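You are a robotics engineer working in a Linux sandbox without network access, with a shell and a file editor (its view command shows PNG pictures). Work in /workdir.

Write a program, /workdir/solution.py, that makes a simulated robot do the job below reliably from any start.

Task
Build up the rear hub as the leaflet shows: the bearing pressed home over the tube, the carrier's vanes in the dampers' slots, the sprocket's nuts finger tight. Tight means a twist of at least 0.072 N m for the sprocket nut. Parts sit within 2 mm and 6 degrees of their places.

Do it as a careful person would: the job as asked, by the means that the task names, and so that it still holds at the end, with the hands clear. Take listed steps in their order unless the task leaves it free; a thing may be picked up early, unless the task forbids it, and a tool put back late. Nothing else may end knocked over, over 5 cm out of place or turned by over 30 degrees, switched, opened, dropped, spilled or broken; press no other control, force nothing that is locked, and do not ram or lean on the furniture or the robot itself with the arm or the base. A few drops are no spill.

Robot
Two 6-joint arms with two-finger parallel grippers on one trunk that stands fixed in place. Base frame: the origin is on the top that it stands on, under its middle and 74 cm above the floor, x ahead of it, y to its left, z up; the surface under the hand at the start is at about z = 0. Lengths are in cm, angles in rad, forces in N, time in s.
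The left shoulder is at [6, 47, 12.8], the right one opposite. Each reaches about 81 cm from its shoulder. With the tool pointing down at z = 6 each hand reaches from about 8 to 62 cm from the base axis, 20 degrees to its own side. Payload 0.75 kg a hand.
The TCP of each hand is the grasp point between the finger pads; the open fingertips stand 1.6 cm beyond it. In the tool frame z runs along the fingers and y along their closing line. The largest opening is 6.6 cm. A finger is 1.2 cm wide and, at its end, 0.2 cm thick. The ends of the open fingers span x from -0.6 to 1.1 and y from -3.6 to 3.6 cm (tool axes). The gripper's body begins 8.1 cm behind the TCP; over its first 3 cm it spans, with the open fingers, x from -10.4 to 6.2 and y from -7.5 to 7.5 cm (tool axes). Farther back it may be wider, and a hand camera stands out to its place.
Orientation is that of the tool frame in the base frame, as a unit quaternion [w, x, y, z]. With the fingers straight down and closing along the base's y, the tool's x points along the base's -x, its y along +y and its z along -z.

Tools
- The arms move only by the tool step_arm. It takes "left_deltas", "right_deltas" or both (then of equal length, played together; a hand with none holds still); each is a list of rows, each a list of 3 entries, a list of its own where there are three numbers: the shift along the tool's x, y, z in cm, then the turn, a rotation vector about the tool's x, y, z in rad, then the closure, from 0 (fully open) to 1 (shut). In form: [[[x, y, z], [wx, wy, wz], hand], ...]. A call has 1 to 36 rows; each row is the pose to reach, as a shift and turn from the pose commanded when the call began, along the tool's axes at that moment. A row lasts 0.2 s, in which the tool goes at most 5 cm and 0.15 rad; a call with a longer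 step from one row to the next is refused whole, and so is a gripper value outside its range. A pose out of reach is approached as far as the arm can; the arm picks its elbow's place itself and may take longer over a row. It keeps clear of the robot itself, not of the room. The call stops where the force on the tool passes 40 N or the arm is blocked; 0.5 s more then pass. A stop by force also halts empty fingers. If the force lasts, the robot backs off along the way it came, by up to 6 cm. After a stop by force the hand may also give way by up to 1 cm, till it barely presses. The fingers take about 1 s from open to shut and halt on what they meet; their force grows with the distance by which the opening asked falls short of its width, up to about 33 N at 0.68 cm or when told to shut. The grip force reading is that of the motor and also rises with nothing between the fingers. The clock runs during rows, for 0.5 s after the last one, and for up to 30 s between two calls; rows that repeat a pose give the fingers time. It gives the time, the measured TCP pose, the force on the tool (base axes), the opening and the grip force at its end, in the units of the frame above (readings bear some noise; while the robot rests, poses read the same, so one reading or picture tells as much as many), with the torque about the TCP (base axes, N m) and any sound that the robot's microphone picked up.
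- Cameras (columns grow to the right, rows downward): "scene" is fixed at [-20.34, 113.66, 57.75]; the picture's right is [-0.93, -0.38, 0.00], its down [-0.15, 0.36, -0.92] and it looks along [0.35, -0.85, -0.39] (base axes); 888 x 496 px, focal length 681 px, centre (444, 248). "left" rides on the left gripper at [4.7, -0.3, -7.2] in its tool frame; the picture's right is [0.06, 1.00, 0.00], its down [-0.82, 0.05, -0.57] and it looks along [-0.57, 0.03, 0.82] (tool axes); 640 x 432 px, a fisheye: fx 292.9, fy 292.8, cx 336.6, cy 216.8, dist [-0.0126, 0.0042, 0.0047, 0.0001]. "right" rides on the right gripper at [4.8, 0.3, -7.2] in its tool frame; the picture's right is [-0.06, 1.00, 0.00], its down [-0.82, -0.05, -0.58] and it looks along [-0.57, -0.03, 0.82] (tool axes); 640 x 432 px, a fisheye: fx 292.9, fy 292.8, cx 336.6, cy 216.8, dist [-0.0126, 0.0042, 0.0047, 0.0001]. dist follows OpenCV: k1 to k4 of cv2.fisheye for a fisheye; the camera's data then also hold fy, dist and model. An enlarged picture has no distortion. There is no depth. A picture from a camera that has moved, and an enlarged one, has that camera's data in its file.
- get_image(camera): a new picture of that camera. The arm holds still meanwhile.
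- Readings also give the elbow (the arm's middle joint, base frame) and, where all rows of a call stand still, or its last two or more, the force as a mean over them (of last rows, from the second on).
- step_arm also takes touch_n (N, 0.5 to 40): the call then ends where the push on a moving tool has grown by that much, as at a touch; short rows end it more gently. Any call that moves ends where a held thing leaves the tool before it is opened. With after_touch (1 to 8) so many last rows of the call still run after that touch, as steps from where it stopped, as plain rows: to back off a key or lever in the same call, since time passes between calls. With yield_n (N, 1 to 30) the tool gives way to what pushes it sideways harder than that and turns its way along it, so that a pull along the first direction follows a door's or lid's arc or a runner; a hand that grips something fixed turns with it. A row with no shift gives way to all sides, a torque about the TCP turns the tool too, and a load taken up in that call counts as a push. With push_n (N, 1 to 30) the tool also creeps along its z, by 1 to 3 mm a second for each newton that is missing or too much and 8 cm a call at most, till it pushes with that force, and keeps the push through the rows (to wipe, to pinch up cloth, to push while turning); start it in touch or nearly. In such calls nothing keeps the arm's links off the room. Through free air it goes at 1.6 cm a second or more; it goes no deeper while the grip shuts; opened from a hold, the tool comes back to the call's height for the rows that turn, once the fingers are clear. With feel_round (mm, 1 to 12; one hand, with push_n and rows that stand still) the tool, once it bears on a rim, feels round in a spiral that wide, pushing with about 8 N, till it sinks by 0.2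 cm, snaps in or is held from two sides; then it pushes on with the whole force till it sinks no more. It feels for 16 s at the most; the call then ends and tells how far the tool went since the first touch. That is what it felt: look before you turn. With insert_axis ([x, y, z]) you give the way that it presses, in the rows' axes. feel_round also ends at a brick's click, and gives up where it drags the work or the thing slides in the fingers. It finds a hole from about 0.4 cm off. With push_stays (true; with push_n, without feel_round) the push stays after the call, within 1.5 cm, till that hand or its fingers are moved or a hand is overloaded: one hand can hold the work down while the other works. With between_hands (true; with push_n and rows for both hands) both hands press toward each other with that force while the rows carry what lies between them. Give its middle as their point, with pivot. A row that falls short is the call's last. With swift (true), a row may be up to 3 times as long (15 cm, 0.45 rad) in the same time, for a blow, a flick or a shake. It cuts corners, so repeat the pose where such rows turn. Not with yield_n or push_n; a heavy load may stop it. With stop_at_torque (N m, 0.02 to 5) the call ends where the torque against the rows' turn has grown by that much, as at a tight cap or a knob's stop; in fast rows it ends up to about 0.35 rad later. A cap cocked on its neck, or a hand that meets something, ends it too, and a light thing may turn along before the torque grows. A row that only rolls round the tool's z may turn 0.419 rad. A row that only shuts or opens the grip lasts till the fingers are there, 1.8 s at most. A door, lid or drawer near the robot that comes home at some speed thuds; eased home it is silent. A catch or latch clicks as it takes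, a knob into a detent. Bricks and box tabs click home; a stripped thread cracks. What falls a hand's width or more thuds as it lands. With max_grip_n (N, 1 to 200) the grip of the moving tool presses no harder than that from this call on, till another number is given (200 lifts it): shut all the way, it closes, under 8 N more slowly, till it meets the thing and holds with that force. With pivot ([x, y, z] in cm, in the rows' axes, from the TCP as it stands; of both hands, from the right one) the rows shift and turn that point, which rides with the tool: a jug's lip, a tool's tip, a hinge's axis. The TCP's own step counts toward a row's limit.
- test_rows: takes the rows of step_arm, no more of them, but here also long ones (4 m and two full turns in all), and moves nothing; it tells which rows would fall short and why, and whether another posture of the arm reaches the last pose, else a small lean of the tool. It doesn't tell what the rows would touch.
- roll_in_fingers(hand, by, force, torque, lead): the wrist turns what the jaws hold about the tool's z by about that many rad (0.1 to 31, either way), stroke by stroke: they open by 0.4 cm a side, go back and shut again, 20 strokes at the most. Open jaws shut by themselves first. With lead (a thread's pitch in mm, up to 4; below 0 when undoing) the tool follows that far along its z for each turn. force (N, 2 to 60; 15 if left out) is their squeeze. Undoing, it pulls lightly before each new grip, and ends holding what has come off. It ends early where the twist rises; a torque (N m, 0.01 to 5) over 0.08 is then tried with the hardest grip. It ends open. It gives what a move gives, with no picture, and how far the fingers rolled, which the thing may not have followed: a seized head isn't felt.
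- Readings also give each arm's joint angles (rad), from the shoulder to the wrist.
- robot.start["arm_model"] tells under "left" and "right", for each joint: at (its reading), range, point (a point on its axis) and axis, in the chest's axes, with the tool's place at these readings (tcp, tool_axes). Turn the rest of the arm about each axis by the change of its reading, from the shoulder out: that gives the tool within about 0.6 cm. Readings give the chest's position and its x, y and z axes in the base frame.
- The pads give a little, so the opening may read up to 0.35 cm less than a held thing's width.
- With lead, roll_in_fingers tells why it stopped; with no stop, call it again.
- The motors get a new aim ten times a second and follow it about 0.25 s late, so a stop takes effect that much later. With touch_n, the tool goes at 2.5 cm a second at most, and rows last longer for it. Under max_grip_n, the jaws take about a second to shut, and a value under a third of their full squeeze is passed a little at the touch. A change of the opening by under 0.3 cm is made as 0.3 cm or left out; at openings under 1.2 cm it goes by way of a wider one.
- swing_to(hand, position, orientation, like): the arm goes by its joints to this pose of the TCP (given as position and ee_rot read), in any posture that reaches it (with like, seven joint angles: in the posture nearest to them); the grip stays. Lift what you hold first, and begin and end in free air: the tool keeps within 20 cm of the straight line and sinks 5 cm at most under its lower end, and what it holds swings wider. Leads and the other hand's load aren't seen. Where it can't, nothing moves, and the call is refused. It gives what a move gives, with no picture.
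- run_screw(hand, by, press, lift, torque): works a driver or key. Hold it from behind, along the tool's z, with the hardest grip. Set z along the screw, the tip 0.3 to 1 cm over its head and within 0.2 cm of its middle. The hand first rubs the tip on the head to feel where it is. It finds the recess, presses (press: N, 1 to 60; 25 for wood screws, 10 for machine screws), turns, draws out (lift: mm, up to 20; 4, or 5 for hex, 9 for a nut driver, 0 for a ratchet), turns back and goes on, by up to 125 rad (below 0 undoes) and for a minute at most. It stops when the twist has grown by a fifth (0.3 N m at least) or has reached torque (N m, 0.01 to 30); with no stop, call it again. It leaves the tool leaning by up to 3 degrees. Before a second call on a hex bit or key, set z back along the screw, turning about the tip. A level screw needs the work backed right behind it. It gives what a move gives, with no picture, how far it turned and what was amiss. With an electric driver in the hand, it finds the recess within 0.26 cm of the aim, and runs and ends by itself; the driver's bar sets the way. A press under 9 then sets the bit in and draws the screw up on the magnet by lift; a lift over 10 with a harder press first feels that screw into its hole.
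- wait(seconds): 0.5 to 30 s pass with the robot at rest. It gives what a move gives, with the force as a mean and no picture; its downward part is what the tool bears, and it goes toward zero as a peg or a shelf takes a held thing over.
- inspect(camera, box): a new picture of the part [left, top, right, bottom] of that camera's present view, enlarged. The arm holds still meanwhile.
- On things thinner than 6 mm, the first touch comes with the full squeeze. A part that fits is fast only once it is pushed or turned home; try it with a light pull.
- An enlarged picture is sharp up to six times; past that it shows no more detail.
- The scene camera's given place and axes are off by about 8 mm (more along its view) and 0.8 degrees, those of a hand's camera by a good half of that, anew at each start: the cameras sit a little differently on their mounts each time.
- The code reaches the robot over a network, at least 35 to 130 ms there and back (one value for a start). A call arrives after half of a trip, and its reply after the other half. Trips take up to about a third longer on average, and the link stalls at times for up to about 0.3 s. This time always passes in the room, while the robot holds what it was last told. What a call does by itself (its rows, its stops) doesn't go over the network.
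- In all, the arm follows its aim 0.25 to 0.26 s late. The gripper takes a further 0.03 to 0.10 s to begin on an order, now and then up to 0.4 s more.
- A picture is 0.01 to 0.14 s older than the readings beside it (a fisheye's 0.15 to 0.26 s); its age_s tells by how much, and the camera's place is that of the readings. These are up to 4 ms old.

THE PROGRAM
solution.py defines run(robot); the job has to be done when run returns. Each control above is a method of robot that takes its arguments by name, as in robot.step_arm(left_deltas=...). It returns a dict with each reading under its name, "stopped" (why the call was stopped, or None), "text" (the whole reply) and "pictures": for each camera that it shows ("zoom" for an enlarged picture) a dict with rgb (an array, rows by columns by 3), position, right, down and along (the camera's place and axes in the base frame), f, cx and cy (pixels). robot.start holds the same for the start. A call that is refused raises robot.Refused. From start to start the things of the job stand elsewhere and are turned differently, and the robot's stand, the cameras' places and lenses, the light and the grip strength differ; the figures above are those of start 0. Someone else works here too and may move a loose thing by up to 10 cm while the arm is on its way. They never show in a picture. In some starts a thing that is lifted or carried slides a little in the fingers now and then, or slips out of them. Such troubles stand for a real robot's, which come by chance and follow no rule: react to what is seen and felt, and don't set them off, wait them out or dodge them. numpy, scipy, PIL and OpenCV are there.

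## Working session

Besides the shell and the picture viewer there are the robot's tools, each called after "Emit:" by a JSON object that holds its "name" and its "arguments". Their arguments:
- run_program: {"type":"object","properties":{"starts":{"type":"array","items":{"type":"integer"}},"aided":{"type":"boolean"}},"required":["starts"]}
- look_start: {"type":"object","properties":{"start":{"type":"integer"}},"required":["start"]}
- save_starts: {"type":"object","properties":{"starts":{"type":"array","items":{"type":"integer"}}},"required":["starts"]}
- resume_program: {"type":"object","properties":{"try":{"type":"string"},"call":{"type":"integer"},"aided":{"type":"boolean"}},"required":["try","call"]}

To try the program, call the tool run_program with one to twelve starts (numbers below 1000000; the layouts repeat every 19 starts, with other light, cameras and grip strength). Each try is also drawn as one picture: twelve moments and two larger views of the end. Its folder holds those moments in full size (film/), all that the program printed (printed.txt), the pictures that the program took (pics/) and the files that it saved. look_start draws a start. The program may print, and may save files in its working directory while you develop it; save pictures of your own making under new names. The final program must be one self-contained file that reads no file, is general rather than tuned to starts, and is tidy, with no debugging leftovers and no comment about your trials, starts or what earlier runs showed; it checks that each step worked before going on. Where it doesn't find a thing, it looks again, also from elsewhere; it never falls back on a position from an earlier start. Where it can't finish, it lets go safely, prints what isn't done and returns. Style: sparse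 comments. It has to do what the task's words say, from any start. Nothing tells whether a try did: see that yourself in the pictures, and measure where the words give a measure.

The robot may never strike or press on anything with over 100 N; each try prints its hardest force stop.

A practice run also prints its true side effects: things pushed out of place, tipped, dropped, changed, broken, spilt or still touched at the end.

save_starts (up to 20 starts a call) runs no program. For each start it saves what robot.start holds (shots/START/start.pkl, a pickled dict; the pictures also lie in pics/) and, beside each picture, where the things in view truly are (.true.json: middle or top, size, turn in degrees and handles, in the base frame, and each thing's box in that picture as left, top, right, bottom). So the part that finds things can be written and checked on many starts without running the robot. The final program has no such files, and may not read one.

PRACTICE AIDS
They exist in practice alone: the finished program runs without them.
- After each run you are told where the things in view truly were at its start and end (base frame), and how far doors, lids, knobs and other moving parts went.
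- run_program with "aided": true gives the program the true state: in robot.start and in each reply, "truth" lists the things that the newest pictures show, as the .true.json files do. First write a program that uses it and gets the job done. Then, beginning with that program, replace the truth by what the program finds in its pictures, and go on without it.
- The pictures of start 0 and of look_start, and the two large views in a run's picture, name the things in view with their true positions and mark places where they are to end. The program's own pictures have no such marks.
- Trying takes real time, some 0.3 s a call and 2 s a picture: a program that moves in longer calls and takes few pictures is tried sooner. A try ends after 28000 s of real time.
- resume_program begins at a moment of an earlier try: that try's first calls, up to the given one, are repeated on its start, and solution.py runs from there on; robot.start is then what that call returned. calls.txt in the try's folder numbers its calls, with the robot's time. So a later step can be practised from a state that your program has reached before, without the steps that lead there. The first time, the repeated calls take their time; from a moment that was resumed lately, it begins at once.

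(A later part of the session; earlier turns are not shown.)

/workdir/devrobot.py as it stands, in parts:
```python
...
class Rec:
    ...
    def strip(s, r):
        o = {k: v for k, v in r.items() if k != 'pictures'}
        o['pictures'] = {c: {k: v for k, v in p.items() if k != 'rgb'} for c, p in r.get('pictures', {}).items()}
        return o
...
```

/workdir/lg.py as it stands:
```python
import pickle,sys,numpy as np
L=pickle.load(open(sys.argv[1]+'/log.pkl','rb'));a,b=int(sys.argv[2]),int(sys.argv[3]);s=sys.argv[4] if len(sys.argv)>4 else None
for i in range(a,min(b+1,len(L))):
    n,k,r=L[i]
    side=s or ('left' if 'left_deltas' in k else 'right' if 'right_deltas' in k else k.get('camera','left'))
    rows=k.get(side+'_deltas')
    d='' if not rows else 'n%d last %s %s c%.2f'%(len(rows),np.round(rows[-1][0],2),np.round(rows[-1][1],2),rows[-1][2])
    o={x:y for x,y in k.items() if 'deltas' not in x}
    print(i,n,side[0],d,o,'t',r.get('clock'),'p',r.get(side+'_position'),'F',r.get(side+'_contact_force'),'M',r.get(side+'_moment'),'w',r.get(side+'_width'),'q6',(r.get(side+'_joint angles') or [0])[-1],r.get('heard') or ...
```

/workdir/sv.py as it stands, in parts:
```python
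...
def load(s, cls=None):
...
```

```bash
cd /workdir && cat src/i_job.py
```

```text
# ---------------------------------------------------------------- the job

TIGHT = 0.15  # N m: the 0.072 asked for, and a margin for the wrist's friction
BETWEEN_TIPS = frame((0.32, 0, 0))


class Job(Bench):
    def __init__(self, robot):
        super().__init__(robot)
        self.views, self.leaflet_views, self.refused = [], [], robot.Refused

    def survey(self):
        """Finds the large parts, calibrates the arms on them, and then finds the rest."""
        for arm in self.arms:
            self.park(arm)
        for arm in self.arms:
            if not arm.finger_matches:
                arm.find_mount()
        for arm in self.arms:
            self.travel(arm, arm.aloft(0.72, 30, 0.9))
            self.leaflet_views.append(arm.look(box=(122, 0, 550, 428)))
            self.views += self.sweep(arm, self.SWEEPS[self.failures % 2])
        sightings = self.large_sightings(self.views)
        if not all(t.known for t in (self.hub, self.carrier, self.sprocket)):
            raise Hitch('hub, carrier and sprocket are not all to be seen')
        sightings = calibrate(self.arms, sightings)
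        self.find_leaflet(self.leaflet_views)
        for arm in self.arms[::-1]:
            sightings += self.close_sightings(arm)
        calibrate(self.arms, sightings)
        self.find_stand(self.views)
        self.take_stock(self.views)
        self.views, self.leaflet_views = [], []
        for arm in self.arms:
            if not all(t.known for t in self.things):
                self.take_stock(self.sweep(arm, self.SWEEPS[1]))

    def close_sightings(self, arm):
        nearest = min((self.hub, self.carrier, self.sprocket), key=lambda t: abs(arm.span(t.pose) - 36))
        sightings = []
        for thing, twist in ((self.hub, 0), (nearest, 1.4), (nearest, 0), (nearest, -1.4)):
            H = self.vantage(arm, np.r_[thing.xy, thing.top], 21, twist)
            if H is not None:
                self.travel(arm, H)
                view = arm.look(thing.bounds(1.5))
                match = self.match(view, thing, 1.5, (0.05, 0.05, 0.1, 1, 1, 1))
                if match.score > 0.55:
                    sightings.append((view, thing, match))
        return sightings

    def hub_lane(self):
        """Where the hub is best worked on, and which things are in the way there."""
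        here = self.hub.xy
        grid = np.array([here] + [(x, y) for x in range(21, 46) for y in range(-20, 21)])
        cost = 0.05 * norm(grid - here, axis=1) + 1.5 * np.maximum(21 - grid[:, 0], 0)
        cost[1:] += 1
        bolts = grid[:, None] + polar(BOLT_CIRCLE, np.arange(24) * PI / 12).T
        spans = np.min([norm(bolts - arm.links.shoulder[:2], axis=2) for arm in self.arms], 0)
        cost += 3 * np.maximum(spans.max(1) - 52.5, 0)
        loose = [t for t in self.loose() if t.known]
        for arm, other in (self.arms, self.arms[::-1]):
            own = [t.shape for t in loose if other.span(t.pose) > max(arm.span(t.pose), 52)]
            if own:
                limit = 49.5 if DAMPER in own else 52
                cost += 1.5 * np.maximum(norm(grid - arm.links.shoulder[:2], axis=1) - limit, 0) ** 1.5
        for nut in self.loose(NUT):
            if nut.dropped:
                cost += 3 * np.maximum(12 - norm(grid - nut.xy, axis=1), 0)
        movable = {}
        for thing in (t for t in self.standing() if not t.fitted):
            touching, distance = HUB.radius + thing.shape.radius, norm(thing.xy - here)
            fixed = thing.shape in (STAND, SPROCKET)
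            stuck = not fixed and distance < touching + 8 and not self.plan([thing])
            if stuck:
                thing.room = max(thing.room, distance - touching + 2.5)
            blocks = ((off_segment(thing.xy, here, grid) < min(touching + 1.2, distance - 0.1))
                      | (norm(grid - thing.xy, axis=1) < touching + max(thing.room, 6 * thing.askew)))
            if fixed or stuck or thing.askew:
                cost += 100 * blocks
            else:
                cost += (6 if thing.shape is CARRIER else 2.5) * blocks
                movable[thing] = blocks
        best = cost.argmin()
        return (here, grid[best]), [t for t, blocks in movable.items() if blocks[best]]

    def settle_hub(self):
        """Slides the hub, which is too heavy to lift, to where the arms that have parts for it reach it well."""
        thing = self.carrier if self.carrier.fitted else self.hub
        for _ in range(8):
            if not self.crown.known:
                self.look_for([self.crown])
            lane, blockers = self.hub_lane()
            move = frame((*lane[1] - lane[0], 0))
            way = norm(move[:3, 3]) > 1.5 and self.plan(
                [thing], lambda _, arm, grip: 0.1 * max(arm.span(move @ thing.pose), arm.span(thing.pose)), move[:3, 3])
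            if not (way or blockers):
                return
            self.empty_hands(lane)
            if blockers:
                self.shift(blockers, lane)
            else:
                self.slide(move, *way)

    def empty_hands(self, lane=None):
        for arm in self.arms:
            if arm.load:
                self.set_down(arm, lane)

    def slide(self, move, thing, arm, grip, pose):
        self.grasp(thing, arm, grip, pose)
        held = inv(arm.hand) @ thing.pose
        try:
            arm.drag(move @ arm.hand)
        finally:
            self.place(thing, levelled(arm.hand @ held, thing.rest))
        arm.rise(self.clearance(thing, arm.hand))
        self.sight(arm, self.crown, 2.5)

    def recover(self):
        """Stands what has been dropped upright on the table again, unless it fell into its place."""
        for _ in range(16):
            strays = [t for t in self.loose() if t.dropped or t.askew]
            if not strays:
                return
            self.empty_hands()
            stray = min(strays, key=lambda t: t.known)
            if not self.crown.known:
                self.look_for([self.crown])
            if stray.shape is NUT and not stray.known:
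                if not self.locate(stray, np.r_[stray.xy, 4]):
                    self.settle_hub()
                    self.look_for([stray])
            elif not stray.known:
                self.look_for([stray])
            elif self.plan([stray]):
                self.shift([stray])
            elif stray.points[:, 2].min() > 1:
                self.press_peak(stray)
            else:
                self.settle_hub()
                self.shift([stray])
        raise Hitch('a dropped part cannot be stood upright')

    def press_peak(self, thing):
        """Presses a fingertip on the highest point of a part that lies cocked."""
        def over(arm, dz):
            peak = thing.points[thing.points[:, 2].argmax()]
            peak[:2] += 0.2 * unit(thing.xy - peak[:2])
            return upright(*peak + dz * UP, arm.bearing(thing.pose)) @ BETWEEN_TIPS
        arm = self.upright_arm(lambda arm: [over(arm, 2)], 0.1)
        arm.set_opening(0.1)
        self.travel(arm, over(arm, 5.5))
        self.sight(arm, thing)
        goal = over(arm, 0.6)
        thing.lose(thing.pose)
        arm.line_up(goal)
        arm.lower(goal[2, 3] - 1.6)
        arm.bear(16, 3)
        arm.bear(0, 2)
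        arm.rise(5)

    def best_seat(self, arm, grip, shape):
        base, places = self.seats(shape)
        cost, pose = self.easiest(arm, [base.pose @ P for P in places], grip, self.stack, FITS[shape].entry + 3)
        return cost, base, places[0] if pose is None else inv(base.pose) @ pose

    def fetch(self, shape):
        """Returns the arm that holds a part of this shape, picking one up if need be."""
        for _ in range(4):
            for arm in self.arms:
                if (arm.load and arm.load.shape is shape and self.failures % 3 < 2
                        and self.best_seat(arm, arm.hold, shape)[0] < np.inf):
                    return arm
            self.empty_hands()
            self.recover()
            if not any(t.known for t in self.loose(shape)):
                self.look_for(self.loose(shape))
            things = [t for t in self.loose(shape) if t.known]
            way = self.plan(things, lambda _, arm, grip: self.best_seat(arm, grip, shape)[0])
            if way:
                self.pick(*way)
                return way[1]
            self.shift(things)
        raise Hitch(f'the {shape.name} cannot be brought to the hub')

    def glance_past(self, arm, hover):
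        """Checks the hub from beside it, as a wide load hides it from above."""
        asides = [hover @ frame((-2, side * 13.5, 2)) for side in (-1, 1)]
        asides = [H for H in asides if self.effort(arm, H, arm.width, rise=0) < np.inf]
        if asides:
            self.travel(arm, min(asides, key=lambda H: apart(H, arm.hand)))
            self.sight(arm, self.hub)

    def insert(self, shape, count=1):
        """Puts a part of this shape in its place, unless that many are in already."""
        self.recover()
        if sum(t.fitted for t in self.things if t.shape is shape) >= count:
            return
        if not self.crown.known or shape is TUBE or self.failures:
            self.settle_hub()
        fit, arm = FITS[shape], self.fetch(shape)
        thing = arm.load
        _, base, place = self.best_seat(arm, arm.hold, shape)

        def goal(dz):
            return raised(base.pose @ place @ inv(arm.held), dz)
        if shape is CARRIER:
            self.glance_past(arm, goal(fit.entry + 3))
        self.travel(arm, goal(fit.entry + 3))
        self.sight_load(arm)
        if shape is not CARRIER:
            self.sight(arm, self.crown)
        for _ in range(3):
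            if self.effort(arm, goal(0), arm.grip.opening, self.stack, fit.entry + 2) == np.inf:
                raise Hitch(f'the {shape.name} cannot be put in from this grip')
            arm.line_up(goal(fit.entry), arm.held[:3, 3])
            if self.sight_load(arm) < 0.08:
                break
        arm.lower(goal(fit.lowest)[2, 3], 0.35 if shape in (NUT, BEARING) else 0.5)
        for height in (fit.sure, fit.inside):
            if arm.height > goal(height)[2, 3]:
                arm.feel_round()
        if arm.height > goal(fit.inside)[2, 3]:
            arm.rise(fit.entry + 1)
            raise Hitch(f'the {shape.name} does not go in')
        self.let_go(arm)
        thing.seat(base, place)
        if shape is not NUT:
            self.check_seat(arm, thing)

    def check_seat(self, arm, thing):
        """Looks whether a part that has been let go lies down in its seat, and not cocked on its edge."""
        shape, view = thing.shape, arm.look(thing.bounds(1.0))
        C, covers = inv(view.pose) @ thing.pose, self.covers(view, thing)
        matches = [self.match(view, thing, 0.4, (0.005, 0.005, 0.04, 0.2, 0.2, 0.12))]
        matches += [view.fit(shape, C @ nudge((*polar(lean, k * PI / 4), 0, 0, 0, 0.6 * lean * shape.radius)),
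                             (0.05, 0.05, 0.04, 0.25, 0.25, 0.25), covers, (12, 8, 5, 3, 2, 1.5))
                    for lean, ways in ((0, 1), (0.1, 8), (0.2, 8), (0.3, 8)) for k in range(ways)]
        best = max(matches, key=lambda m: m.score + 0.06 * thing.seated(m.pose, C))
        if best.score < 0.45 or not thing.seated(best.pose, C):
            thing.lose(thing.pose)
            raise Hitch(f'the {shape.name} is not in its seat')

    def upright_arm(self, poses, opening):
        """The arm that most easily takes all these poses over the assembly."""
        costs = [max(self.effort(arm, H, opening, self.stack) for H in poses(arm)) + 0.5 * arm.parked
                 for arm in self.arms]
        if min(costs) == np.inf:
            raise Hitch('no arm gets straight over the hub')
        return self.arms[int(np.argmin(costs))]

    def heard(self, sound):
        return any(sound in arm.sounds for arm in self.arms)

    def press_bearing(self):
        """Presses on the outer ring with both fingertips, harder and harder, till it snaps home."""
        def over(arm):
            yaw = arm.bearing(self.hub.pose) + 0.5 * self.failures
            return upright(*self.hub.xy, self.hub.top, yaw) @ BETWEEN_TIPS
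        if not self.hub.known or self.failures:
            self.settle_hub()
        arm = self.upright_arm(lambda arm: [over(arm)], 3.0)
        arm.set_opening(3.0)
        self.travel(arm, raised(over(arm), 5))
        self.sight(arm, self.hub)
        arm.line_up(raised(over(arm), 0.7))
        arm.lower(self.hub.top - 0.3)
        for force in (12, 22, 30, 36, 47, 57)[:4 + self.failures // 2]:
            if not self.heard('snap'):
                arm.bear(force, 2)
        arm.bear(0, 2)
        arm.rise(5)
        if not self.heard('snap'):
            raise Hitch('the bearing has not snapped home')

    def sight_nut(self, arm, nut):
        """Looks how a nut's flats are turned; returns how far it stands off the sprocket."""
        view, floor = arm.look(nut.bounds(1.2)), self.sprocket.pose[2, 3] + SPROCKET.height
        matches = []
        for nut.rest in floor + np.linspace(0, NUT_TRAVEL, 4):
            matches.append(self.match(view, nut, 0.15, (0.006, 0.006, 0.4, 0.05, 0.05, 0.15)))
        match = max(matches, key=lambda m: m.score)
        if match.score < 0.45:
            nut.lose(nut.pose)
            raise Hitch('the nut is not on its stud')
        seen = view.pose @ match.pose
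        gap = np.clip(seen[2, 3] - floor, 0, NUT_TRAVEL)
        nut.pose, nut.rest = upright(*nut.xy, floor + gap, heading(seen)), self.sprocket.top + gap
        return gap

    def tighten(self, nut):
        """Runs a nut down its stud in strokes of five flats, till the wrist feels it tight."""
        stroke, grip = 5 * PI / 3, Grip(upright(z=0.4, yaw=PI / 2), NUT_FLATS, 2.6)
        if not self.crown.known or self.failures:
            self.settle_hub()
        arm = self.upright_arm(lambda arm: [H for H in turned(nut.pose @ grip.pose, 12)
                                            if abs(arm.links.joints(H)[5]) < 2.7], grip.opening)

        def start():
            return min((T @ grip.pose for T in turned(nut.pose, 6)),
                       key=lambda H: abs(arm.links.joints(H)[5] - arm.zero[5] + 2.3))
        arm.set_opening(grip.opening)
        self.travel(arm, raised(upright(*nut.xy, nut.rest, heading(start())), 4.2))
        self.sight(arm, self.sprocket)
        gap, goal, total = self.sight_nut(arm, nut), start(), 0.0
        arm.line_up(raised(goal, 0.5))
        arm.lower(goal[2, 3])
        arm.bear(0, 1)
        while total < 55:
            if not arm.pinch(grip):
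                raise Hitch('the fingers have not got the nut')
            before, left = arm.q[5], gap * 2 * PI / THREAD_LEAD - total
            if self.turn_nut(arm, min(stroke, 2.85 - before), 0.24 if left > 11 else 0.16):
                break
            back = PI / 3 * np.floor((arm.q[5] + 2.85) / (PI / 3))
            total += arm.q[5] - before
            arm.jaws(grip.opening)
            height = goal[2, 3] - min(gap, (total + 2) * THREAD_LEAD / (2 * PI))
            arm.roll(-back, 0.4, sink=0.8 * (arm.height - height))
        arm.jaws(grip.opening)
        arm.rise(4)
        if total >= 55:
            raise Hitch('the nut does not get tight')
        nut.pose, nut.rest, nut.tight = raised(nut.pose, -gap), self.sprocket.top, True

    @staticmethod
    def turn_nut(arm, angle, pace):
        """Turns the held nut by this much at most, in short steps once it resists; True if it got tight."""
        end = arm.q[5] + angle
        while arm.q[5] < end - 0.1:
            arm.roll(end - arm.q[5], pace, stop_at_torque=0.1, may_stop=True)
            if not arm.stopped and arm.twist < 0.08:
                break
            for k in range(8):
                arm.roll(0.07, 0.1)
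                if abs(arm.width - NUT_FLATS) > 0.2:
                    raise Hitch('the fingers have slipped off the nut')
                if arm.twist > TIGHT:
                    return True
                if k > 2 and arm.twist < 0.06 or arm.q[5] > 2.95:
                    break
        return False

    def fit_nut(self, count):
        self.insert(NUT, count)
        self.tighten(next(t for t in self.stack if t.shape is NUT and not t.tight))

    def carrier_play(self):
        """Looks from the side which turn and shift, in the hub's frame, would centre carrier and sprocket on it."""
        for arm in sorted(self.arms, key=lambda arm: arm.parked != self.failures % 2):
            H = self.vantage(arm, np.r_[self.hub.xy, 6], 23, leans=(0.5, 0.65, 0.35))
            if H is not None:
                arm.set_opening(arm.OPEN)
                self.travel(arm, H)
                view = self.sight(arm, self.sprocket, 1.2, (0.02, 0.02, 0.1, 1, 1, 0.4))
                level = (1e-4, 1e-4, 0.03, 0.2, 0.2, 1e-3)
                carrier, hub = (self.match(view, t, 0.3, level) for t in (self.carrier, self.hub))
                if min(carrier.score, hub.score) > 0.4:
                    off = offset(self.hub.pose, view.pose @ carrier.pose @ inv(self.carrier.pose) @ self.hub.pose)
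                    return (offset(self.hub.pose, view.pose @ hub.pose) - off / 2) * (0, 0, 1, 1, 1, 0)
        raise Hitch('it does not show how the carrier sits')

    def centre_carrier(self):
        """Takes up what the carrier has shifted within its play on the dampers."""
        if not self.crown.known or self.failures:
            self.settle_hub()
        for trims in range(6):
            move = self.carrier_play()
            if norm(move[3:]) + BOLT_CIRCLE * abs(move[2]) < 0.1 + 0.012 * trims:
                return
            way = self.plan([self.carrier])
            if not way:
                break
            arm, goal = way[1], self.grasp(*way) @ inv(self.carrier.pose) @ self.hub.pose @ nudge(move)
            self.sight(arm, self.sprocket, 0.4)
            arm.ease(goal @ inv(self.hub.pose) @ arm.hand)
            arm.rise(4)
        raise Hitch('the carrier does not stay centred')

    def regroup(self):
        """Frees a hand that grips something by mistake, and lifts it clear."""
        for arm in self.arms:
            if not arm.parked:
                if not arm.load and arm.closure == 1:
                    arm.jaws(arm.width + 1)
                if arm.height < self.crown.top + 3:
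                    arm.rise(3)

    def attempt(self, name, step, *arguments):
        """Tries a step till it works and reports what hinders it; False if it never does."""
        hitches, self.setbacks = [], []
        while len(hitches) < 14 and sum(isinstance(hitch, Missing) for hitch in hitches) < 2:
            self.failures = len(hitches)
            try:
                if hitches:
                    self.regroup()
                step(*arguments)
                return True
            except (Hitch, self.refused, ValueError) as hitch:
                print(f'{name}: {hitch}')
                hitches.append(hitch)
                self.setbacks += [(arm, arm.hand) for arm in self.arms if not arm.parked]
        return False

    def stand_down(self):
        self.regroup()
        self.empty_hands()
        for arm in self.arms:
            self.park(arm)


def run(robot):
    job = Job(robot)
    steps = [('finding the parts', job.survey), ('tube', job.insert, TUBE), ('bearing', job.insert, BEARING),
             ('pressing the bearing', job.press_bearing),
             *((f'damper {n}', job.insert, DAMPER, n) for n in range(1, 5)),
             ('carrier', job.insert, CARRIER), ('sprocket', job.insert, SPROCKET),
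             *((f'nut {n}', job.fit_nut, n) for n in range(1, 5)), ('centring the carrier', job.centre_carrier)]
    for k, step in enumerate(steps):
        if not job.attempt(*step):
            print('Not done:', ', '.join(name for name, *_ in steps[k:]))
            break
    job.attempt('clearing the hands', job.stand_down)
```

```bash
cd /workdir && python3 lg.py runs/054_start518 155 166 | cut -c1-230; echo; python3 lg.py runs/054_start500 352 372 | cut -c1-230; cat tmp/pl.py | head -30; grep -n "PLAY" runs/054_start504/trace.txt | cut -c1-200
```

```text
155 step_arm l n13 last [-19.08  18.71  -8.39] [-0.01 -0.   -0.43] c0.03 {} t 271.0 p [42.32, 8.07, 14.82] F [-4.0, 4.4, -1.5] M [-0.03, -0.03, 0.04] w 6.37 q6 0.161  
156 inspect l  {'camera': 'left', 'box': [167, 0, 489, 321]} t None p None F None M None w None q6 0  
157 step_arm l n2 last [0.07 0.34 2.79] [-0.   -0.03  0.01] c0.03 {} t 272.5 p [42.46, 7.97, 11.43] F [4.1, -2.9, 0.5] M [0.02, 0.04, 0.03] w 6.37 q6 0.145  
158 step_arm l n6 last [ 0.22 -0.65  2.2 ] [-0.   -0.   -0.01] c0.03 {} t 274.3 p [41.76, 7.45, 9.17] F [3.8, -4.4, 0.6] M [0.09, 0.05, -0.02] w 6.37 q6 0.166  
159 step_arm l n2 last [-0.16  0.55  0.19] [ 0. -0. -0.] c0.03 {} t 275.3 p [42.03, 7.59, 9.08] F [2.8, -2.4, 1.0] M [0.01, 0.05, 0.0] w 6.37 q6 0.161  
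160 step_arm l n2 last [0.03 0.02 0.2 ] [-0.  0. -0.] c0.03 {} t 276.3 p [42.05, 7.58, 8.89] F [2.9, -4.4, -0.2] M [0.02, 0.05, 0.01] w 6.37 q6 0.161  
161 step_arm l n2 last [0.05 0.01 0.12] [-0.  0. -0.] c0.03 {} t 277.4 p [41.9, 7.75, 8.44] F [3.4, -3.2, -0.3] M [0.04, 0.05, 0.01] w 6.37 q6 0.161  
162 step_arm l n2 last [-0.53 -0.14 -0.45] [ 0.   -0.02  0.  ] c0.03 {} t 278.5 p [42.11, 7.56, 8.77] F [-0.6, 0.5, -1.2] M [-0.02, -0.06, -0.03] w 6.37 q6 0.159  
163 step_arm l n2 last [0.2  0.   0.07] [-0.    0.01 -0.  ] c0.03 {} t 279.5 p [42.15, 7.55, 8.8] F [2.7, -3.6, 0.4] M [-0.05, 0.01, 0.02] w 6.37 q6 0.162  
164 step_arm l n2 last [ 0.57 -0.1   0.54] [-0.    0.02  0.  ] c0.03 {} t 280.6 p [41.78, 7.73, 8.41] F [2.9, -2.2, -0.5] M [-0.05, -0.03, -0.04] w 6.37 q6 0.166  
165 step_arm l n3 last [-0.32 -0.35 -3.85] [ 0.   -0.02  0.01] c0.03 {} t 281.8 p [41.87, 7.66, 11.59] F [0.2, -0.3, -1.3] M [-0.05, -0.07, 0.03] w 6.37 q6 0.162  
166 step_arm l n4 last [-0.19  0.   -2.54] [0.   0.02 0.27] c0.03 {} t 283.3 p [41.98, 7.66, 15.85] F [-3.8, 4.3, -2.3] M [-0.08, -0.09, 0.01] w 6.37 q6 -0.096  

352 step_arm r n8 last [-2.96 13.62  2.6 ] [-0.02  0.02 -0.  ] c1.00 {} t 531.6 p [23.61, -0.27, 15.49] F [-1.7, -4.5, -4.7] M [0.09, -0.01, -0.01] w 3.58 q6 0.159  
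353 inspect r  {'camera': 'right', 'box': [115, 0, 543, 428]} t None p None F None M None w None q6 0  
354 step_arm r n1 last [0.18 0.43 1.13] [-0.02  0.01 -0.01] c1.00 {} t 533.4 p [23.43, 0.11, 14.86] F [-0.8, -1.8, -3.2] M [-0.02, -0.06, 0.01] w 3.58 q6 0.15  
355 step_arm r n6 last [ 0.09 -0.79  0.8 ] [-0.   -0.02  0.  ] c1.00 {} t 535.1 p [24.14, -0.25, 12.67] F [2.3, 4.0, -3.3] M [-0.06, -0.02, 0.02] w 3.58 q6 0.138  
356 step_arm r n2 last [0.12 0.47 0.18] [ 0.  0. -0.] c1.00 {} t 536.1 p [23.77, -0.22, 12.3] F [1.8, 5.5, -3.6] M [-0.08, 0.0, 0.03] w 3.58 q6 0.143  
357 step_arm r n2 last [-0.08 -0.37  0.06] [-0. -0.  0.] c1.00 {} t 537.0 p [24.02, -0.32, 12.32] F [1.2, 5.3, -4.0] M [-0.05, 0.0, -0.03] w 3.58 q6 0.14  
358 step_arm r n2 last [0.01 0.39 0.04] [-0. -0. -0.] c1.00 {} t 538.0 p [23.94, -0.34, 12.29] F [1.7, 5.0, -3.3] M [-0.05, 0.01, 0.0] w 3.58 q6 0.141  
359 step_arm r n2 last [-0.06  0.08  0.04] [-0. -0. -0.] c1.00 {} t 539.0 p [23.89, -0.31, 12.3] F [0.8, 3.5, -4.7] M [-0.08, 0.01, 0.02] w 3.58 q6 0.143  
360 step_arm r n2 last [-0.06  0.03  0.05] [-0. -0. -0.] c1.00 {} t 539.9 p [23.76, -0.23, 12.34] F [-0.5, 1.1, -4.1] M [0.01, -0.02, -0.02] w 3.58 q6 0.145  
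361 step_arm r n2 last [-0.08 -0.28  0.07] [-0. -0.  0.] c1.00 {} t 540.9 p [23.9, -0.03, 12.33] F [1.1, 2.0, -4.9] M [0.07, -0.03, 0.01] w 3.58 q6 0.14  
362 step_arm r n18 last [13.97 -0.92 -5.52] [ 0.    0.03 -1.58] c1.00 {} t 545.1 p [18.17, -12.83, 17.55] F [1.4, 2.6, -4.8] M [0.06, -0.06, -0.01] w 3.58 q6 -1.401  
363 inspect r  {'camera': 'right', 'box': [63, 30, 285, 252]} t None p None F None M None w None q6 0  
364 step_arm r n8 last [ -1.15 -13.79   3.3 ] [-0.02 -0.01  0.01] c1.00 {} t 547.4 p [23.54, -0.55, 15.19] F [-1.9, -3.9, -5.5] M [0.04, -0.05, 0.02] w 3.58 q6 -1.429  
365 inspect r  {'camera': 'right', 'box': [114, 0, 542, 428]} t None p None F None M None w None q6 0  
366 step_arm r n1 last [-1.04  0.3   0.79] [-0.01  0.01 -0.  ] c1.00 {} t 549.2 p [22.62, -0.22, 14.58] F [-1.0, -3.1, -3.9] M [0.0, 0.01, 0.0] w 3.58 q6 -1.412  
367 step_arm r n6 last [ 0.96 -0.21  0.52] [ 0.04 -0.01  0.  ] c1.00 {} t 550.9 p [23.42, -0.27, 12.89] F [1.7, 5.1, -3.6] M [-0.05, -0.02, 0.03] w 3.58 q6 -1.424  
368 step_arm r n2 last [-0.02  0.11  0.27] [-0.01  0.   -0.  ] c1.00 {} t 551.9 p [23.39, -0.34, 12.51] F [1.3, 5.3, -2.8] M [-0.07, 0.0, 0.0] w 3.58 q6 -1.424  
369 step_arm r n2 last [-0.04  0.06  0.12] [-0.  0. -0.] c1.00 {} t 552.9 p [23.33, -0.47, 12.49] F [0.9, 2.2, -4.9] M [0.08, -0.04, 0.0] w 3.58 q6 -1.424  
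370 step_arm r n2 last [-0.03 -0.08  0.11] [ 0. -0. -0.] c1.00 {} t 553.8 p [23.35, -0.37, 12.36] F [2.1, 3.4, -4.1] M [-0.08, 0.0, 0.03] w 3.58 q6 -1.424  
371 inspect r  {'camera': 'right', 'box': [114, 0, 542, 428]} t None p None F None M None w None q6 0  
372 step_arm r n3 last [-0.02  0.01  0.5 ] [-0. -0. -0.] c1.00 {} t 556.0 p [23.39, -0.28, 12.16] F [1.6, 3.6, -4.2] M [-0.05, 0.03, -0.03] w 3.58 q6 -1.424  
import pickle,glob,re,numpy as np
E=[]
for d in sorted(glob.glob('runs/04[127]_start*')+glob.glob('runs/03[5-7]_start*')):
    try: L=pickle.load(open(d+'/log.pkl','rb'))
    except Exception: continue
    lines=open(d+'/trace.txt').read().split('\n')
    for i,l in enumerate(lines):
        if 'PLAY' not in l: continue
        n=int(l.split()[0]); v=[float(x) for x in re.findall(r'-?\d+\.\d+',l)]
        t=L[n][2].get('truth')
        if not t: continue
        t=t['things'] if isinstance(t,dict) else t
        nuts=[x['centre'][:2] for x in t if 'nut' in x['name']]; hub=[x for x in t if 'hub' in x['name']]
        car=[x['centre'][:2] for x in t if 'carrier' in x['name'] or 'rear sprocket' in x['name']]
        if len(nuts)!=4 or not hub: continue
        c=np.mean(nuts+car[:1],0); h=np.array(hub[0]['centre'][:2])
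        m=re.findall(r'-?\d+\.\d+',lines[i-1]); sc=[float(re.findall(r'-?\d+\.\d+',lines[i-k])[0]) for k in (3,2,1)]
        # hub frame heading: truth yaw modulo 90 is unknown, so try via logged yaw error
        yaw=np.radians(hub[0]['yaw']); tv=h-c
        est=np.array(v[3:5]); best=None
        E.append((d,n,est,tv,yaw,sc,[np.array([float(x) for x in re.findall(r'-?\d+\.\d+',lines[i-k])][4:6]) for k in (2,1)],lines[i-1].split()[2]))
import collections
by=collections.defaultdict(list)
for e in E: by[e[0]].append(e)
R=lambda a:np.array([[np.cos(a),-np.sin(a)],[np.sin(a),np.cos(a)]])
errs=[];alt=[]
for d,es in by.items():
    k=min(range(4),key=lambda k:sum(np.sum((R(e[4]+k*np.pi/2)@e[2]-e[3])**2) for e in es))
    for e in es:
        M=R(e[4]+k*np.pi/2); err=M@e[2]-e[3]; errs.append(err); alt.append(M@e[6][1]-e[3])
683: 803    PLAY [0.00 -0.00 -0.01 deg | -0.05 -0.07 0.00]
```

```bash
cd /workdir && cat > tmp/fin.py <<'EOF'
import pickle,glob,sys,numpy as np
for d in sorted(sum((glob.glob(f'runs/{r}_start*') for r in sys.argv[1:]),[])):
    try: L=pickle.load(open(d+'/log.pkl','rb'))
    except Exception: continue
    lines=[l for l in open(d+'/trace.txt').read().split('\n') if 'PLAY' in l]
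    if not lines: continue
    n=int(lines[-1].split()[0]); t=L[n][2].get('truth')
    if not t: continue
    t=t['things'] if isinstance(t,dict) else t
    print(d,lines[-1].strip()[:70])
    print('   ',[(x['name'][:12],x['centre'][:2]) for x in t if any(k in x['name'] for k in('hub','carrier','rear sprocket','nut'))])
EOF
python3 tmp/fin.py 054 047; tail -25 runs/054_start504/trace.txt | cut -c1-160
```

```text
runs/047_start400 720    PLAY [-0.00 -0.00 -0.03 deg | -0.00 0.05 0.00]
    [('rear wheel h', [19.9, 0.6]), ('sprocket car', [19.9, 0.6]), ('rear sprocke', [19.8, 0.6]), ('sprocket nut', [23.6, 3.1]), ('sprocket nut', [16.1, -1.9]), ('sprocket nut', [17.3, 4.3]), ('sprocket nut', [22.4, -3.1])]
runs/047_start404 801    PLAY [0.00 -0.00 -0.35 deg | 0.00 0.02 0.00]
    [('rear wheel h', [25.0, -1.2]), ('sprocket car', [25.1, -1.2]), ('rear sprocke', [25.0, -1.2]), ('sprocket nut', [24.4, -5.7]), ('sprocket nut', [29.5, -1.8]), ('sprocket nut', [20.6, -0.6]), ('sprocket nut', [25.7, 3.2])]
runs/047_start405 824    PLAY [0.00 0.00 0.48 deg | 0.02 -0.10 0.00]
    [('rear wheel h', [24.4, -0.9]), ('sprocket car', [24.3, -0.8]), ('rear sprocke', [24.3, -0.8]), ('sprocket nut', [27.0, 2.9]), ('sprocket nut', [28.0, -3.4]), ('sprocket nut', [21.7, -4.4]), ('sprocket nut', [20.7, 1.9])]
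runs/047_start409 670    PLAY [0.00 -0.00 -0.04 deg | -0.02 0.07 0.00]
    [('rear wheel h', [20.4, 0.0]), ('sprocket car', [20.4, -0.1]), ('rear sprocke', [20.4, -0.1]), ('sprocket nut', [16.5, 2.1]), ('sprocket nut', [24.3, -2.4]), ('sprocket nut', [22.7, 3.8]), ('sprocket nut', [18.2, -4.0])]
runs/047_start412 729    PLAY [-0.00 -0.00 0.14 deg | 0.06 -0.07 0.00]
    [('rear wheel h', [19.2, -0.6]), ('sprocket car', [19.1, -0.6]), ('rear sprocke', [19.1, -0.6]), ('sprocket nut', [16.2, 2.8]), ('sprocket nut', [22.5, 2.3]), ('sprocket nut', [22.1, -4.0]), ('sprocket nut', [15.7, -3.6])]
runs/047_start413 648    PLAY [0.00 0.00 0.06 deg | -0.05 0.09 0.00]
    [('rear wheel h', [23.4, -2.0]), ('sprocket car', [23.5, -2.0]), ('rear sprocke', [23.5, -2.0]), ('sprocket nut', [19.3, -0.3]), ('sprocket nut', [25.2, 2.1]), ('sprocket nut', [21.7, -6.2]), ('sprocket nut', [27.6, -3.8])]
runs/047_start414 711    PLAY [-0.00 -0.00 -0.17 deg | 0.04 0.00 -0.00]
    [('rear wheel h', [27.5, 0.1]), ('sprocket car', [27.4, 0.2]), ('rear sprocke', [27.5, 0.1]), ('sprocket nut', [24.2, 3.4]), ('sprocket nut', [30.6, -3.1]), ('sprocket nut', [30.6, 3.3]), ('sprocket nut', [24.2, -3.0])]
runs/047_start415 648    PLAY [0.00 -0.00 -0.11 deg | 0.01 0.02 0.00]
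    [('rear wheel h', [22.6, -0.4]), ('sprocket car', [22.6, -0.4]), ('rear sprocke', [22.6, -0.4]), ('sprocket nut', [24.8, -4.4]), ('sprocket nut', [18.7, -2.7]), ('sprocket nut', [26.5, 1.8]), ('sprocket nut', [20.4, 3.5])]
runs/047_start416 730    PLAY [0.00 -0.00 -0.16 deg | -0.05 -0.11 0.00]
    [('rear wheel h', [23.6, -2.4]), ('sprocket car', [23.7, -2.2]), ('rear sprocke', [23.7, -2.3]), ('sprocket nut', [21.7, 1.8]), ('sprocket nut', [19.7, -4.3]), ('sprocket nut', [25.7, -6.3]), ('sprocket nut', [27.8, -0.2])]
runs/047_start417 715    PLAY [-0.00 -0.00 0.04 deg | 0.02 -0.05 0.00]
    [('rear wheel h', [23.9, -1.0]), ('sprocket car', [23.9, -1.0]), ('rear sprocke', [23.9, -1.0]), ('sprocket nut', [26.4, -4.7]), ('sprocket nut', [20.1, -3.5]), ('sprocket nut', [27.6, 1.6]), ('sprocket nut', [21.3, 2.8])]
runs/047_start418 752    PLAY [-0.00 0.00 -0.18 deg | 0.03 0.04 0.00]
    [('rear wheel h', [20.6, 0.3]), ('sprocket car', [20.6, 0.3]), ('rear sprocke', [20.6, 0.2]), ('sprocket nut', [23.7, 3.5]), ('sprocket nut', [17.5, -3.0]), ('sprocket nut', [23.8, -2.8]), ('sprocket nut', [17.3, 3.4])]
runs/047_start419 680    PLAY [-0.00 0.00 -0.08 deg | 0.02 -0.07 0.00]
    [('rear wheel h', [20.0, 0.7]), ('sprocket car', [20.0, 0.8]), ('rear sprocke', [20.0, 0.8]), ('sprocket nut', [16.8, 4.0]), ('sprocket nut', [16.8, -2.4]), ('sprocket nut', [23.1, -2.4]), ('sprocket nut', [23.2, 3.9])]
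runs/054_start500 763    PLAY [0.00 -0.00 -0.74 deg | -0.03 -0.03 0.00]
    [('rear wheel h', [23.9, -1.0]), ('sprocket car', [23.9, -1.0]), ('rear sprocke', [23.9, -1.0]), ('sprocket nut', [20.8, 2.3]), ('sprocket nut', [20.6, -4.0]), ('sprocket nut', [27.0, -4.3]), ('sprocket nut', [27.2, 2.1])]
runs/054_start504 803    PLAY [0.00 -0.00 -0.01 deg | -0.05 -0.07 0.00]
    [('rear wheel h', [20.2, 0.3]), ('sprocket car', [20.3, 0.4]), ('rear sprocke', [20.3, 0.5]), ('sprocket nut', [16.5, 2.8]), ('sprocket nut', [22.7, 4.3]), ('sprocket nut', [24.1, -1.9]), ('sprocket nut', [17.9, -3.4])]
runs/054_start505 911    PLAY [-0.00 0.00 -0.06 deg | -0.00 0.04 -0.00]
    [('rear wheel h', [23.1, -1.2]), ('sprocket car', [23.1, -1.2]), ('rear sprocke', [23.1, -1.2]), ('sprocket nut', [26.1, 2.2]), ('sprocket nut', [26.5, -4.1]), ('sprocket nut', [19.7, 1.7]), ('sprocket nut', [20.2, -4.6])]
runs/054_start506 720    PLAY [0.00 0.00 0.21 deg | -0.01 -0.05 -0.00]
    [('rear wheel h', [23.8, -0.9]), ('sprocket car', [23.8, -0.8]), ('rear sprocke', [23.8, -0.8]), ('sprocket nut', [26.7, 2.6]), ('sprocket nut', [27.3, -3.7]), ('sprocket nut', [20.9, -4.3]), ('sprocket nut', [20.3, 2.0])]
runs/054_start516 718    PLAY [0.00 -0.00 0.04 deg | -0.01 0.03 0.00]
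    [('rear wheel h', [20.5, -1.1]), ('sprocket car', [20.5, -1.1]), ('rear sprocke', [20.5, -1.1]), ('sprocket nut', [17.3, -4.3]), ('sprocket nut', [23.7, 2.0]), ('sprocket nut', [23.7, -4.3]), ('sprocket nut', [17.3, 2.1])]
runs/054_start517 723    PLAY [-0.00 0.00 0.10 deg | 0.01 0.03 -0.00]
    [('rear wheel h', [21.7, -1.9]), ('sprocket car', [21.7, -1.9]), ('rear sprocke', [21.7, -1.9]), ('sprocket nut', [26.0, -3.4]), ('sprocket nut', [17.5, -0.4]), ('sprocket nut', [23.2, 2.4]), ('sprocket nut', [20.2, -6.1])]
runs/054_start518 787    PLAY [-0.00 -0.00 -0.17 deg | 0.01 0.00 0.00]
    [('rear wheel h', [21.6, -0.3]), ('sprocket car', [21.6, -0.3]), ('rear sprocke', [21.6, -0.3]), ('sprocket nut', [17.5, 1.5]), ('sprocket nut', [19.8, -4.5]), ('sprocket nut', [25.8, -2.1]), ('sprocket nut', [23.4, 3.8])]
 799    roll 0.07 q5 -0.93 z 8.81 Mz 0.19 w 1.20 [0.2, -0.6, -0.7] 
 801 STEP 14 centre_carrier [] t 1381
 803    match r sprocket 0.77 n284 [0.06 0.12 -0.16 deg | 0.07 -0.13 -0.10] true d(-0.4 0.1) z[7.7, 8.3] yaw -0 tilt 0
 803    match r sprocket 0.77 n300 [0.00 0.00 -0.01 deg | -0.00 0.00 0.00] true d(-0.5 0.2) z[7.7, 8.3] yaw -0 tilt 0
 803    match r sprocket 0.35 n296 [0.15 -0.08 -0.21 deg | 0.00 0.02 0.02] true d(-0.5 0.2) z[7.7, 8.3] yaw -0 tilt 0
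 803    match r sprocket 0.60 n293 [0.01 -0.03 0.00 deg | 0.00 0.01 0.01] true d(-0.5 0.2) z[7.7, 8.3] yaw -0 tilt 0
 803    match r sprocket 0.30 n299 [0.12 -0.36 0.33 deg | 0.02 0.03 0.04] true d(-0.5 0.3) z[7.7, 8.3] yaw -1 tilt 0
 803    match r sprocket 0.55 n293 [0.00 -0.03 0.01 deg | 0.01 0.01 0.01] true d(-0.5 0.2) z[7.7, 8.3] yaw -0 tilt 0
 803    match r sprocket 0.21 n308 [1.95 -1.22 -0.90 deg | 0.18 0.20 0.19] true d(-0.4 0.5) z[7.7, 8.3] yaw 1 tilt 0
 803    match r sprocket 0.51 n299 [0.01 -0.04 0.01 deg | 0.01 0.01 0.01] true d(-0.5 0.2) z[7.7, 8.3] yaw -0 tilt 0
 803    match r sprocket 0.18 n321 [2.74 -1.94 -1.33 deg | 0.38 0.28 0.35] true d(-0.2 0.6) z[7.7, 8.3] yaw 1 tilt 0
 803    match r sprocket 0.45 n304 [0.01 -0.04 0.01 deg | 0.01 0.01 0.01] true d(-0.5 0.2) z[7.7, 8.3] yaw -0 tilt 0
 803    match r sprocket 0.25 n283 [1.83 -1.03 -1.51 deg | -0.02 0.04 -0.09] true d(-0.5 0.2) z[7.7, 8.3] yaw 1 tilt 0
 803    match r sprocket 0.47 n302 [-0.02 -0.06 0.00 deg | 0.01 0.00 0.01] true d(-0.5 0.2) z[7.7, 8.3] yaw -0 tilt 0
 803    match r sprocket 0.21 n304 [-0.01 -1.95 0.49 deg | 0.10 0.04 0.02] true d(-0.4 0.3) z[7.7, 8.3] yaw -1 tilt 0
 803    match r sprocket 0.52 n305 [-0.01 -0.03 0.00 deg | 0.01 0.00 0.01] true d(-0.5 0.2) z[7.7, 8.3] yaw -0 tilt 0
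 803    match r sprocket 0.27 n303 [-0.30 -0.38 0.02 deg | 0.03 0.01 0.03] true d(-0.5 0.3) z[7.7, 8.3] yaw -0 tilt 0
 803    match r sprocket 0.58 n304 [-0.02 -0.02 -0.00 deg | 0.01 0.00 0.01] true d(-0.5 0.2) z[7.7, 8.3] yaw -0 tilt 0
 803    match r sprocket 0.31 n309 [-0.33 -0.19 0.30 deg | 0.03 0.00 0.03] true d(-0.5 0.2) z[7.7, 8.3] yaw -1 tilt 0
 803    match r sprocket 0.61 n304 [-0.00 -0.02 -0.01 deg | 0.01 -0.00 0.01] true d(-0.5 0.2) z[7.7, 8.3] yaw -0 tilt 0
 803    match r sprocket 0.35 n302 [-0.15 -0.08 0.46 deg | 0.01 0.01 0.01] true d(-0.5 0.2) z[7.7, 8.3] yaw -1 tilt 0
 803    match r carrier 0.59 n195 [-0.00 0.00 -0.37 deg | -0.10 -0.13 0.12] true d(-0.3 0.2) z[5.4, 10.0] yaw 0 tilt 0
 803    match r hub 0.59 n78 [0.00 -0.00 -0.20 deg | -0.11 -0.13 0.12] true d(-0.4 0.1) z[0.0, 7.1] yaw 0 tilt 0
 803    PLAY [0.00 -0.00 -0.01 deg | -0.05 -0.07 0.00]
 803 STEP 15 stand_down [] t 0
```

```bash
cd /workdir && sed -n 30,60p tmp/pl.py; python3 tmp/pl.py; cat xdev.py | head -120
```

```text
        M=R(e[4]+k*np.pi/2); err=M@e[2]-e[3]; errs.append(err); alt.append(M@e[6][1]-e[3])
        if np.hypot(*err)>0.085: print(d,e[1],e[7],'est',np.hypot(*e[2]).round(2),'true',np.hypot(*e[3]).round(2),'err',err.round(2),'spr-only',alt[-1].round(2),e[5])
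    e=es[-1]
errs=np.array(errs);print(len(errs),errs.mean(0),errs.std(0),np.array(alt).std(0))
print([(d,np.hypot(*es[-1][3]).round(2),es[-1][2]) for d,es in by.items() if np.hypot(*es[-1][3])>0.135])
runs/047_start409 650 l est 0.17 true 0.19 err [-0.01 -0.09] spr-only [-0.02 -0.08] [0.75, 0.61, 0.56]
runs/047_start416 711 r est 0.16 true 0.07 err [0.03 0.08] spr-only [ 0.01 -0.01] [0.78, 0.47, 0.54]
122 [ 0.00979553 -0.00388999] [0.02839626 0.03318874] [0.03531366 0.05491637]
[('runs/035_start238', np.float64(0.15), array([-0.01,  0.08])), ('runs/036_start255', np.float64(0.14), array([-0.03,  0.09])), ('runs/047_start405', np.float64(0.15), array([ 0.02, -0.1 ])), ('runs/047_start416', np.float64(0.2), array([-0.05, -0.11]))]


# ---- trace (dev only)
import traceback as _tb
NAME = {'tube': 'tube', 'bearing': 'bearing', 'damper': 'damper', 'carrier': 'carrier', 'sprocket': 'rear sprocket', 'nut': 'nut', 'hub': 'hub'}
_R = None; _F = None; _J = None
def T_(*a): print('%4d' % _R.n, *a, file=_F, flush=True)
def _true(shape, near):
    L = _R.things(NAME.get(shape.name.split()[-1], '?')) if _R.last_truth else []
    if not L: return 'unseen'
    t = min(L, key=lambda t: norm(np.array(t['centre']) - near[:3, 3]))
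    d = np.array(t['centre'][:2]) - near[:2, 3]
    return 'true d(%.1f %.1f) z%s yaw %.0f tilt %s' % (*d, t['foot_top_z'], np.degrees(wrap(np.radians(t['yaw']) - heading(near), 2 * PI / shape.fold)) if shape.fold else 0, t['tilt'])
def _wrap(cls, name, after=None, before=None):
    old = getattr(cls, name)
    def new(self, *a, **k):
        if before: before(self, *a, **k)
        r = old(self, *a, **k)
        if after: after(r, self, *a, **k)
        return r
    setattr(cls, name, new)
_init = Hitch.__init__
def _hitch(self, *a): _init(self, *a); T_('!! HITCH', str(a[0])[:170])
Hitch.__init__ = _hitch
_wrap(Bench, 'match', lambda m, b, v, t, *a: T_('   match', v.arm.side[0], t.shape.name, '%.2f n%d' % (m.score, m.samples), fd(offset(t.pose, v.pose @ m.pose)), _true(t.shape, v.pose @ m.pose @ frame(t.shape.middle))))
_fit = View.fit; _scores = []
def _fit2(self, *a, **k): m = _fit(self, *a, **k); _scores.append(m.score); del _scores[:-60]; return m
View.fit = _fit2
_wrap(Bench, 'sight_load', lambda r, b, arm: T_('   held %.2f/%.2f slid %.2f' % (_scores[0], max(_scores[1:]), r), fd(offset(inv(arm.grip.pose), arm.held)), 'w %.2f' % arm.width, _true(arm.load.shape, arm.hand @ arm.held @ frame(arm.load.shape.middle))), lambda *a: _scores.clear())
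_wrap(Bench, 'grasp', lambda r, b, t, arm, g, p: T_('   grasped w %.2f push %.1f' % (arm.width, arm.push), fd(offset(inv(g.pose), arm.held))), lambda b, t, arm, g, p: T_(' GRASP', t.shape.name, arm.side, fmt(t.pose), 'span %.0f cost %.1f q5 %.1f w %.2f/%.1f tilt %.0f' % (arm.span(t.pose), g.cost, arm.links.joints(p @ g.pose)[5], g.width, g.opening, np.degrees(tilt(p @ g.pose)))))
_wrap(Arm, 'lower', lambda r, arm, z, *a, **k: T_('   lower', 'left %.2f push %.1f' % (arm.height - z, arm.push)))
_wrap(Arm, 'bear', lambda r, arm, f, n: T_('   bear', f, 'z %.2f' % arm.height, _R.log[-1][2][arm.side + '_contact_force'], arm.sounds, (arm.stopped or '')[:90]))
_wrap(Arm, 'roll', lambda r, arm, a, p, **k: ('stop_at_torque' in k or 0 < a < 0.2) and T_('   roll %.2f q5 %.2f z %.2f Mz %.2f w %.2f' % (a, arm.q[5], arm.height, arm.twist, arm.width), _R.log[-1][2][arm.side + '_contact_force'], (arm.stopped or '')[29:62]))
_wrap(Arm, 'feel_round', lambda r, arm: T_('   feel z %.2f' % arm.height, (arm.stopped or '')[29:110]))
_wrap(Bench, 'set_down', None, lambda b, arm, lane=None: T_(' SET DOWN', arm.load.shape.name))
_wrap(Table, 'identify', lambda r, b, sh, views, c, spread, *a: T_('   identify', sh.name, len(views), c.round(1), '%.1f -> %.2f' % (spread, r[0]), r[1] is not None and (fmt(r[1]), _true(sh, r[1] @ frame(sh.middle)))))
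_wrap(Table, 'note_find', lambda r, b, t, p: T_('   FIND', t.shape.name, 'askew' * t.askew, 'fitted' * t.fitted, fmt(t.pose)))
_wrap(Bench, 'let_go', None, lambda b, arm: T_('   let go', fmt(arm.hand @ arm.held), 'hand tilt %.0f' % np.degrees(tilt(arm.hand))))
_wrap(Bench, 'look_for', None, lambda b, ts: T_(' LOOK FOR', ts[0].shape.name))
_wrap(Table, 'take_stock', lambda r, b, views: T_('   stock', len(views), 'missing', [t.shape.name for t in b.things if not t.known]))
_wrap(Job, 'hub_lane', lambda r, b: T_('   lane', r[0], [t.shape.name for t in r[1]]))
_wrap(Job, 'survey', lambda r, b: T_('   found', ' '.join('%s(%.0f,%.0f)' % (t.shape.name[:3], *t.xy) for t in b.things if t.known), [np.degrees(a.zero).round(1).tolist() for a in b.arms]))
def _state(b): return _pk.dumps({k: v for k, v in b.__dict__.items() if k in ('leaflet', 'doubted')} | dict(arms=[{k: v for k, v in a.__dict__.items() if k not in ('robot', 'lens', 'links', 'load', 'grip', 'finger_matches')} for a in b.arms], things=[dict(t.__dict__, shape=t.shape.name) for t in b.things], doubted=[]))
_states = {}
def _step(b, name, step, *a):
    global _J
    _J = b; _states[len(_states)] = (_R.n, _state(b)); _pk.dump(_states, open('states.pkl', 'wb')); T_('STEP', len(_states) - 1, step.__name__, [getattr(x, 'name', x) for x in a], 't %.0f' % _R.log[-1][2].get('clock', 0))
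_wrap(Job, 'attempt', None, _step)
_wrap(Job, 'press_peak', None, lambda b, t: T_(' PRESS PEAK', t.shape.name, fmt(t.pose)))
_wrap(Job, 'carrier_play', lambda r, b: T_('   PLAY', fd(r)))
_wrap(Arm, 'drag', lambda r, arm, g: T_('   dragged', fd(offset(arm.hand, g))), lambda arm, g: T_('   drag', fd(offset(arm.hand, g))))
_run = run
def run(robot):
    global _R, _F
    _R = Rec(robot); _F = open('trace.txt', 'w')
    try: _run(_R)
    except Exception: print(_tb.format_exc()[-900:])
    finally:
        _R.save(); print('calls', _R.n, 'hitches', sum('HITCH' in l for l in open('trace.txt')))
```

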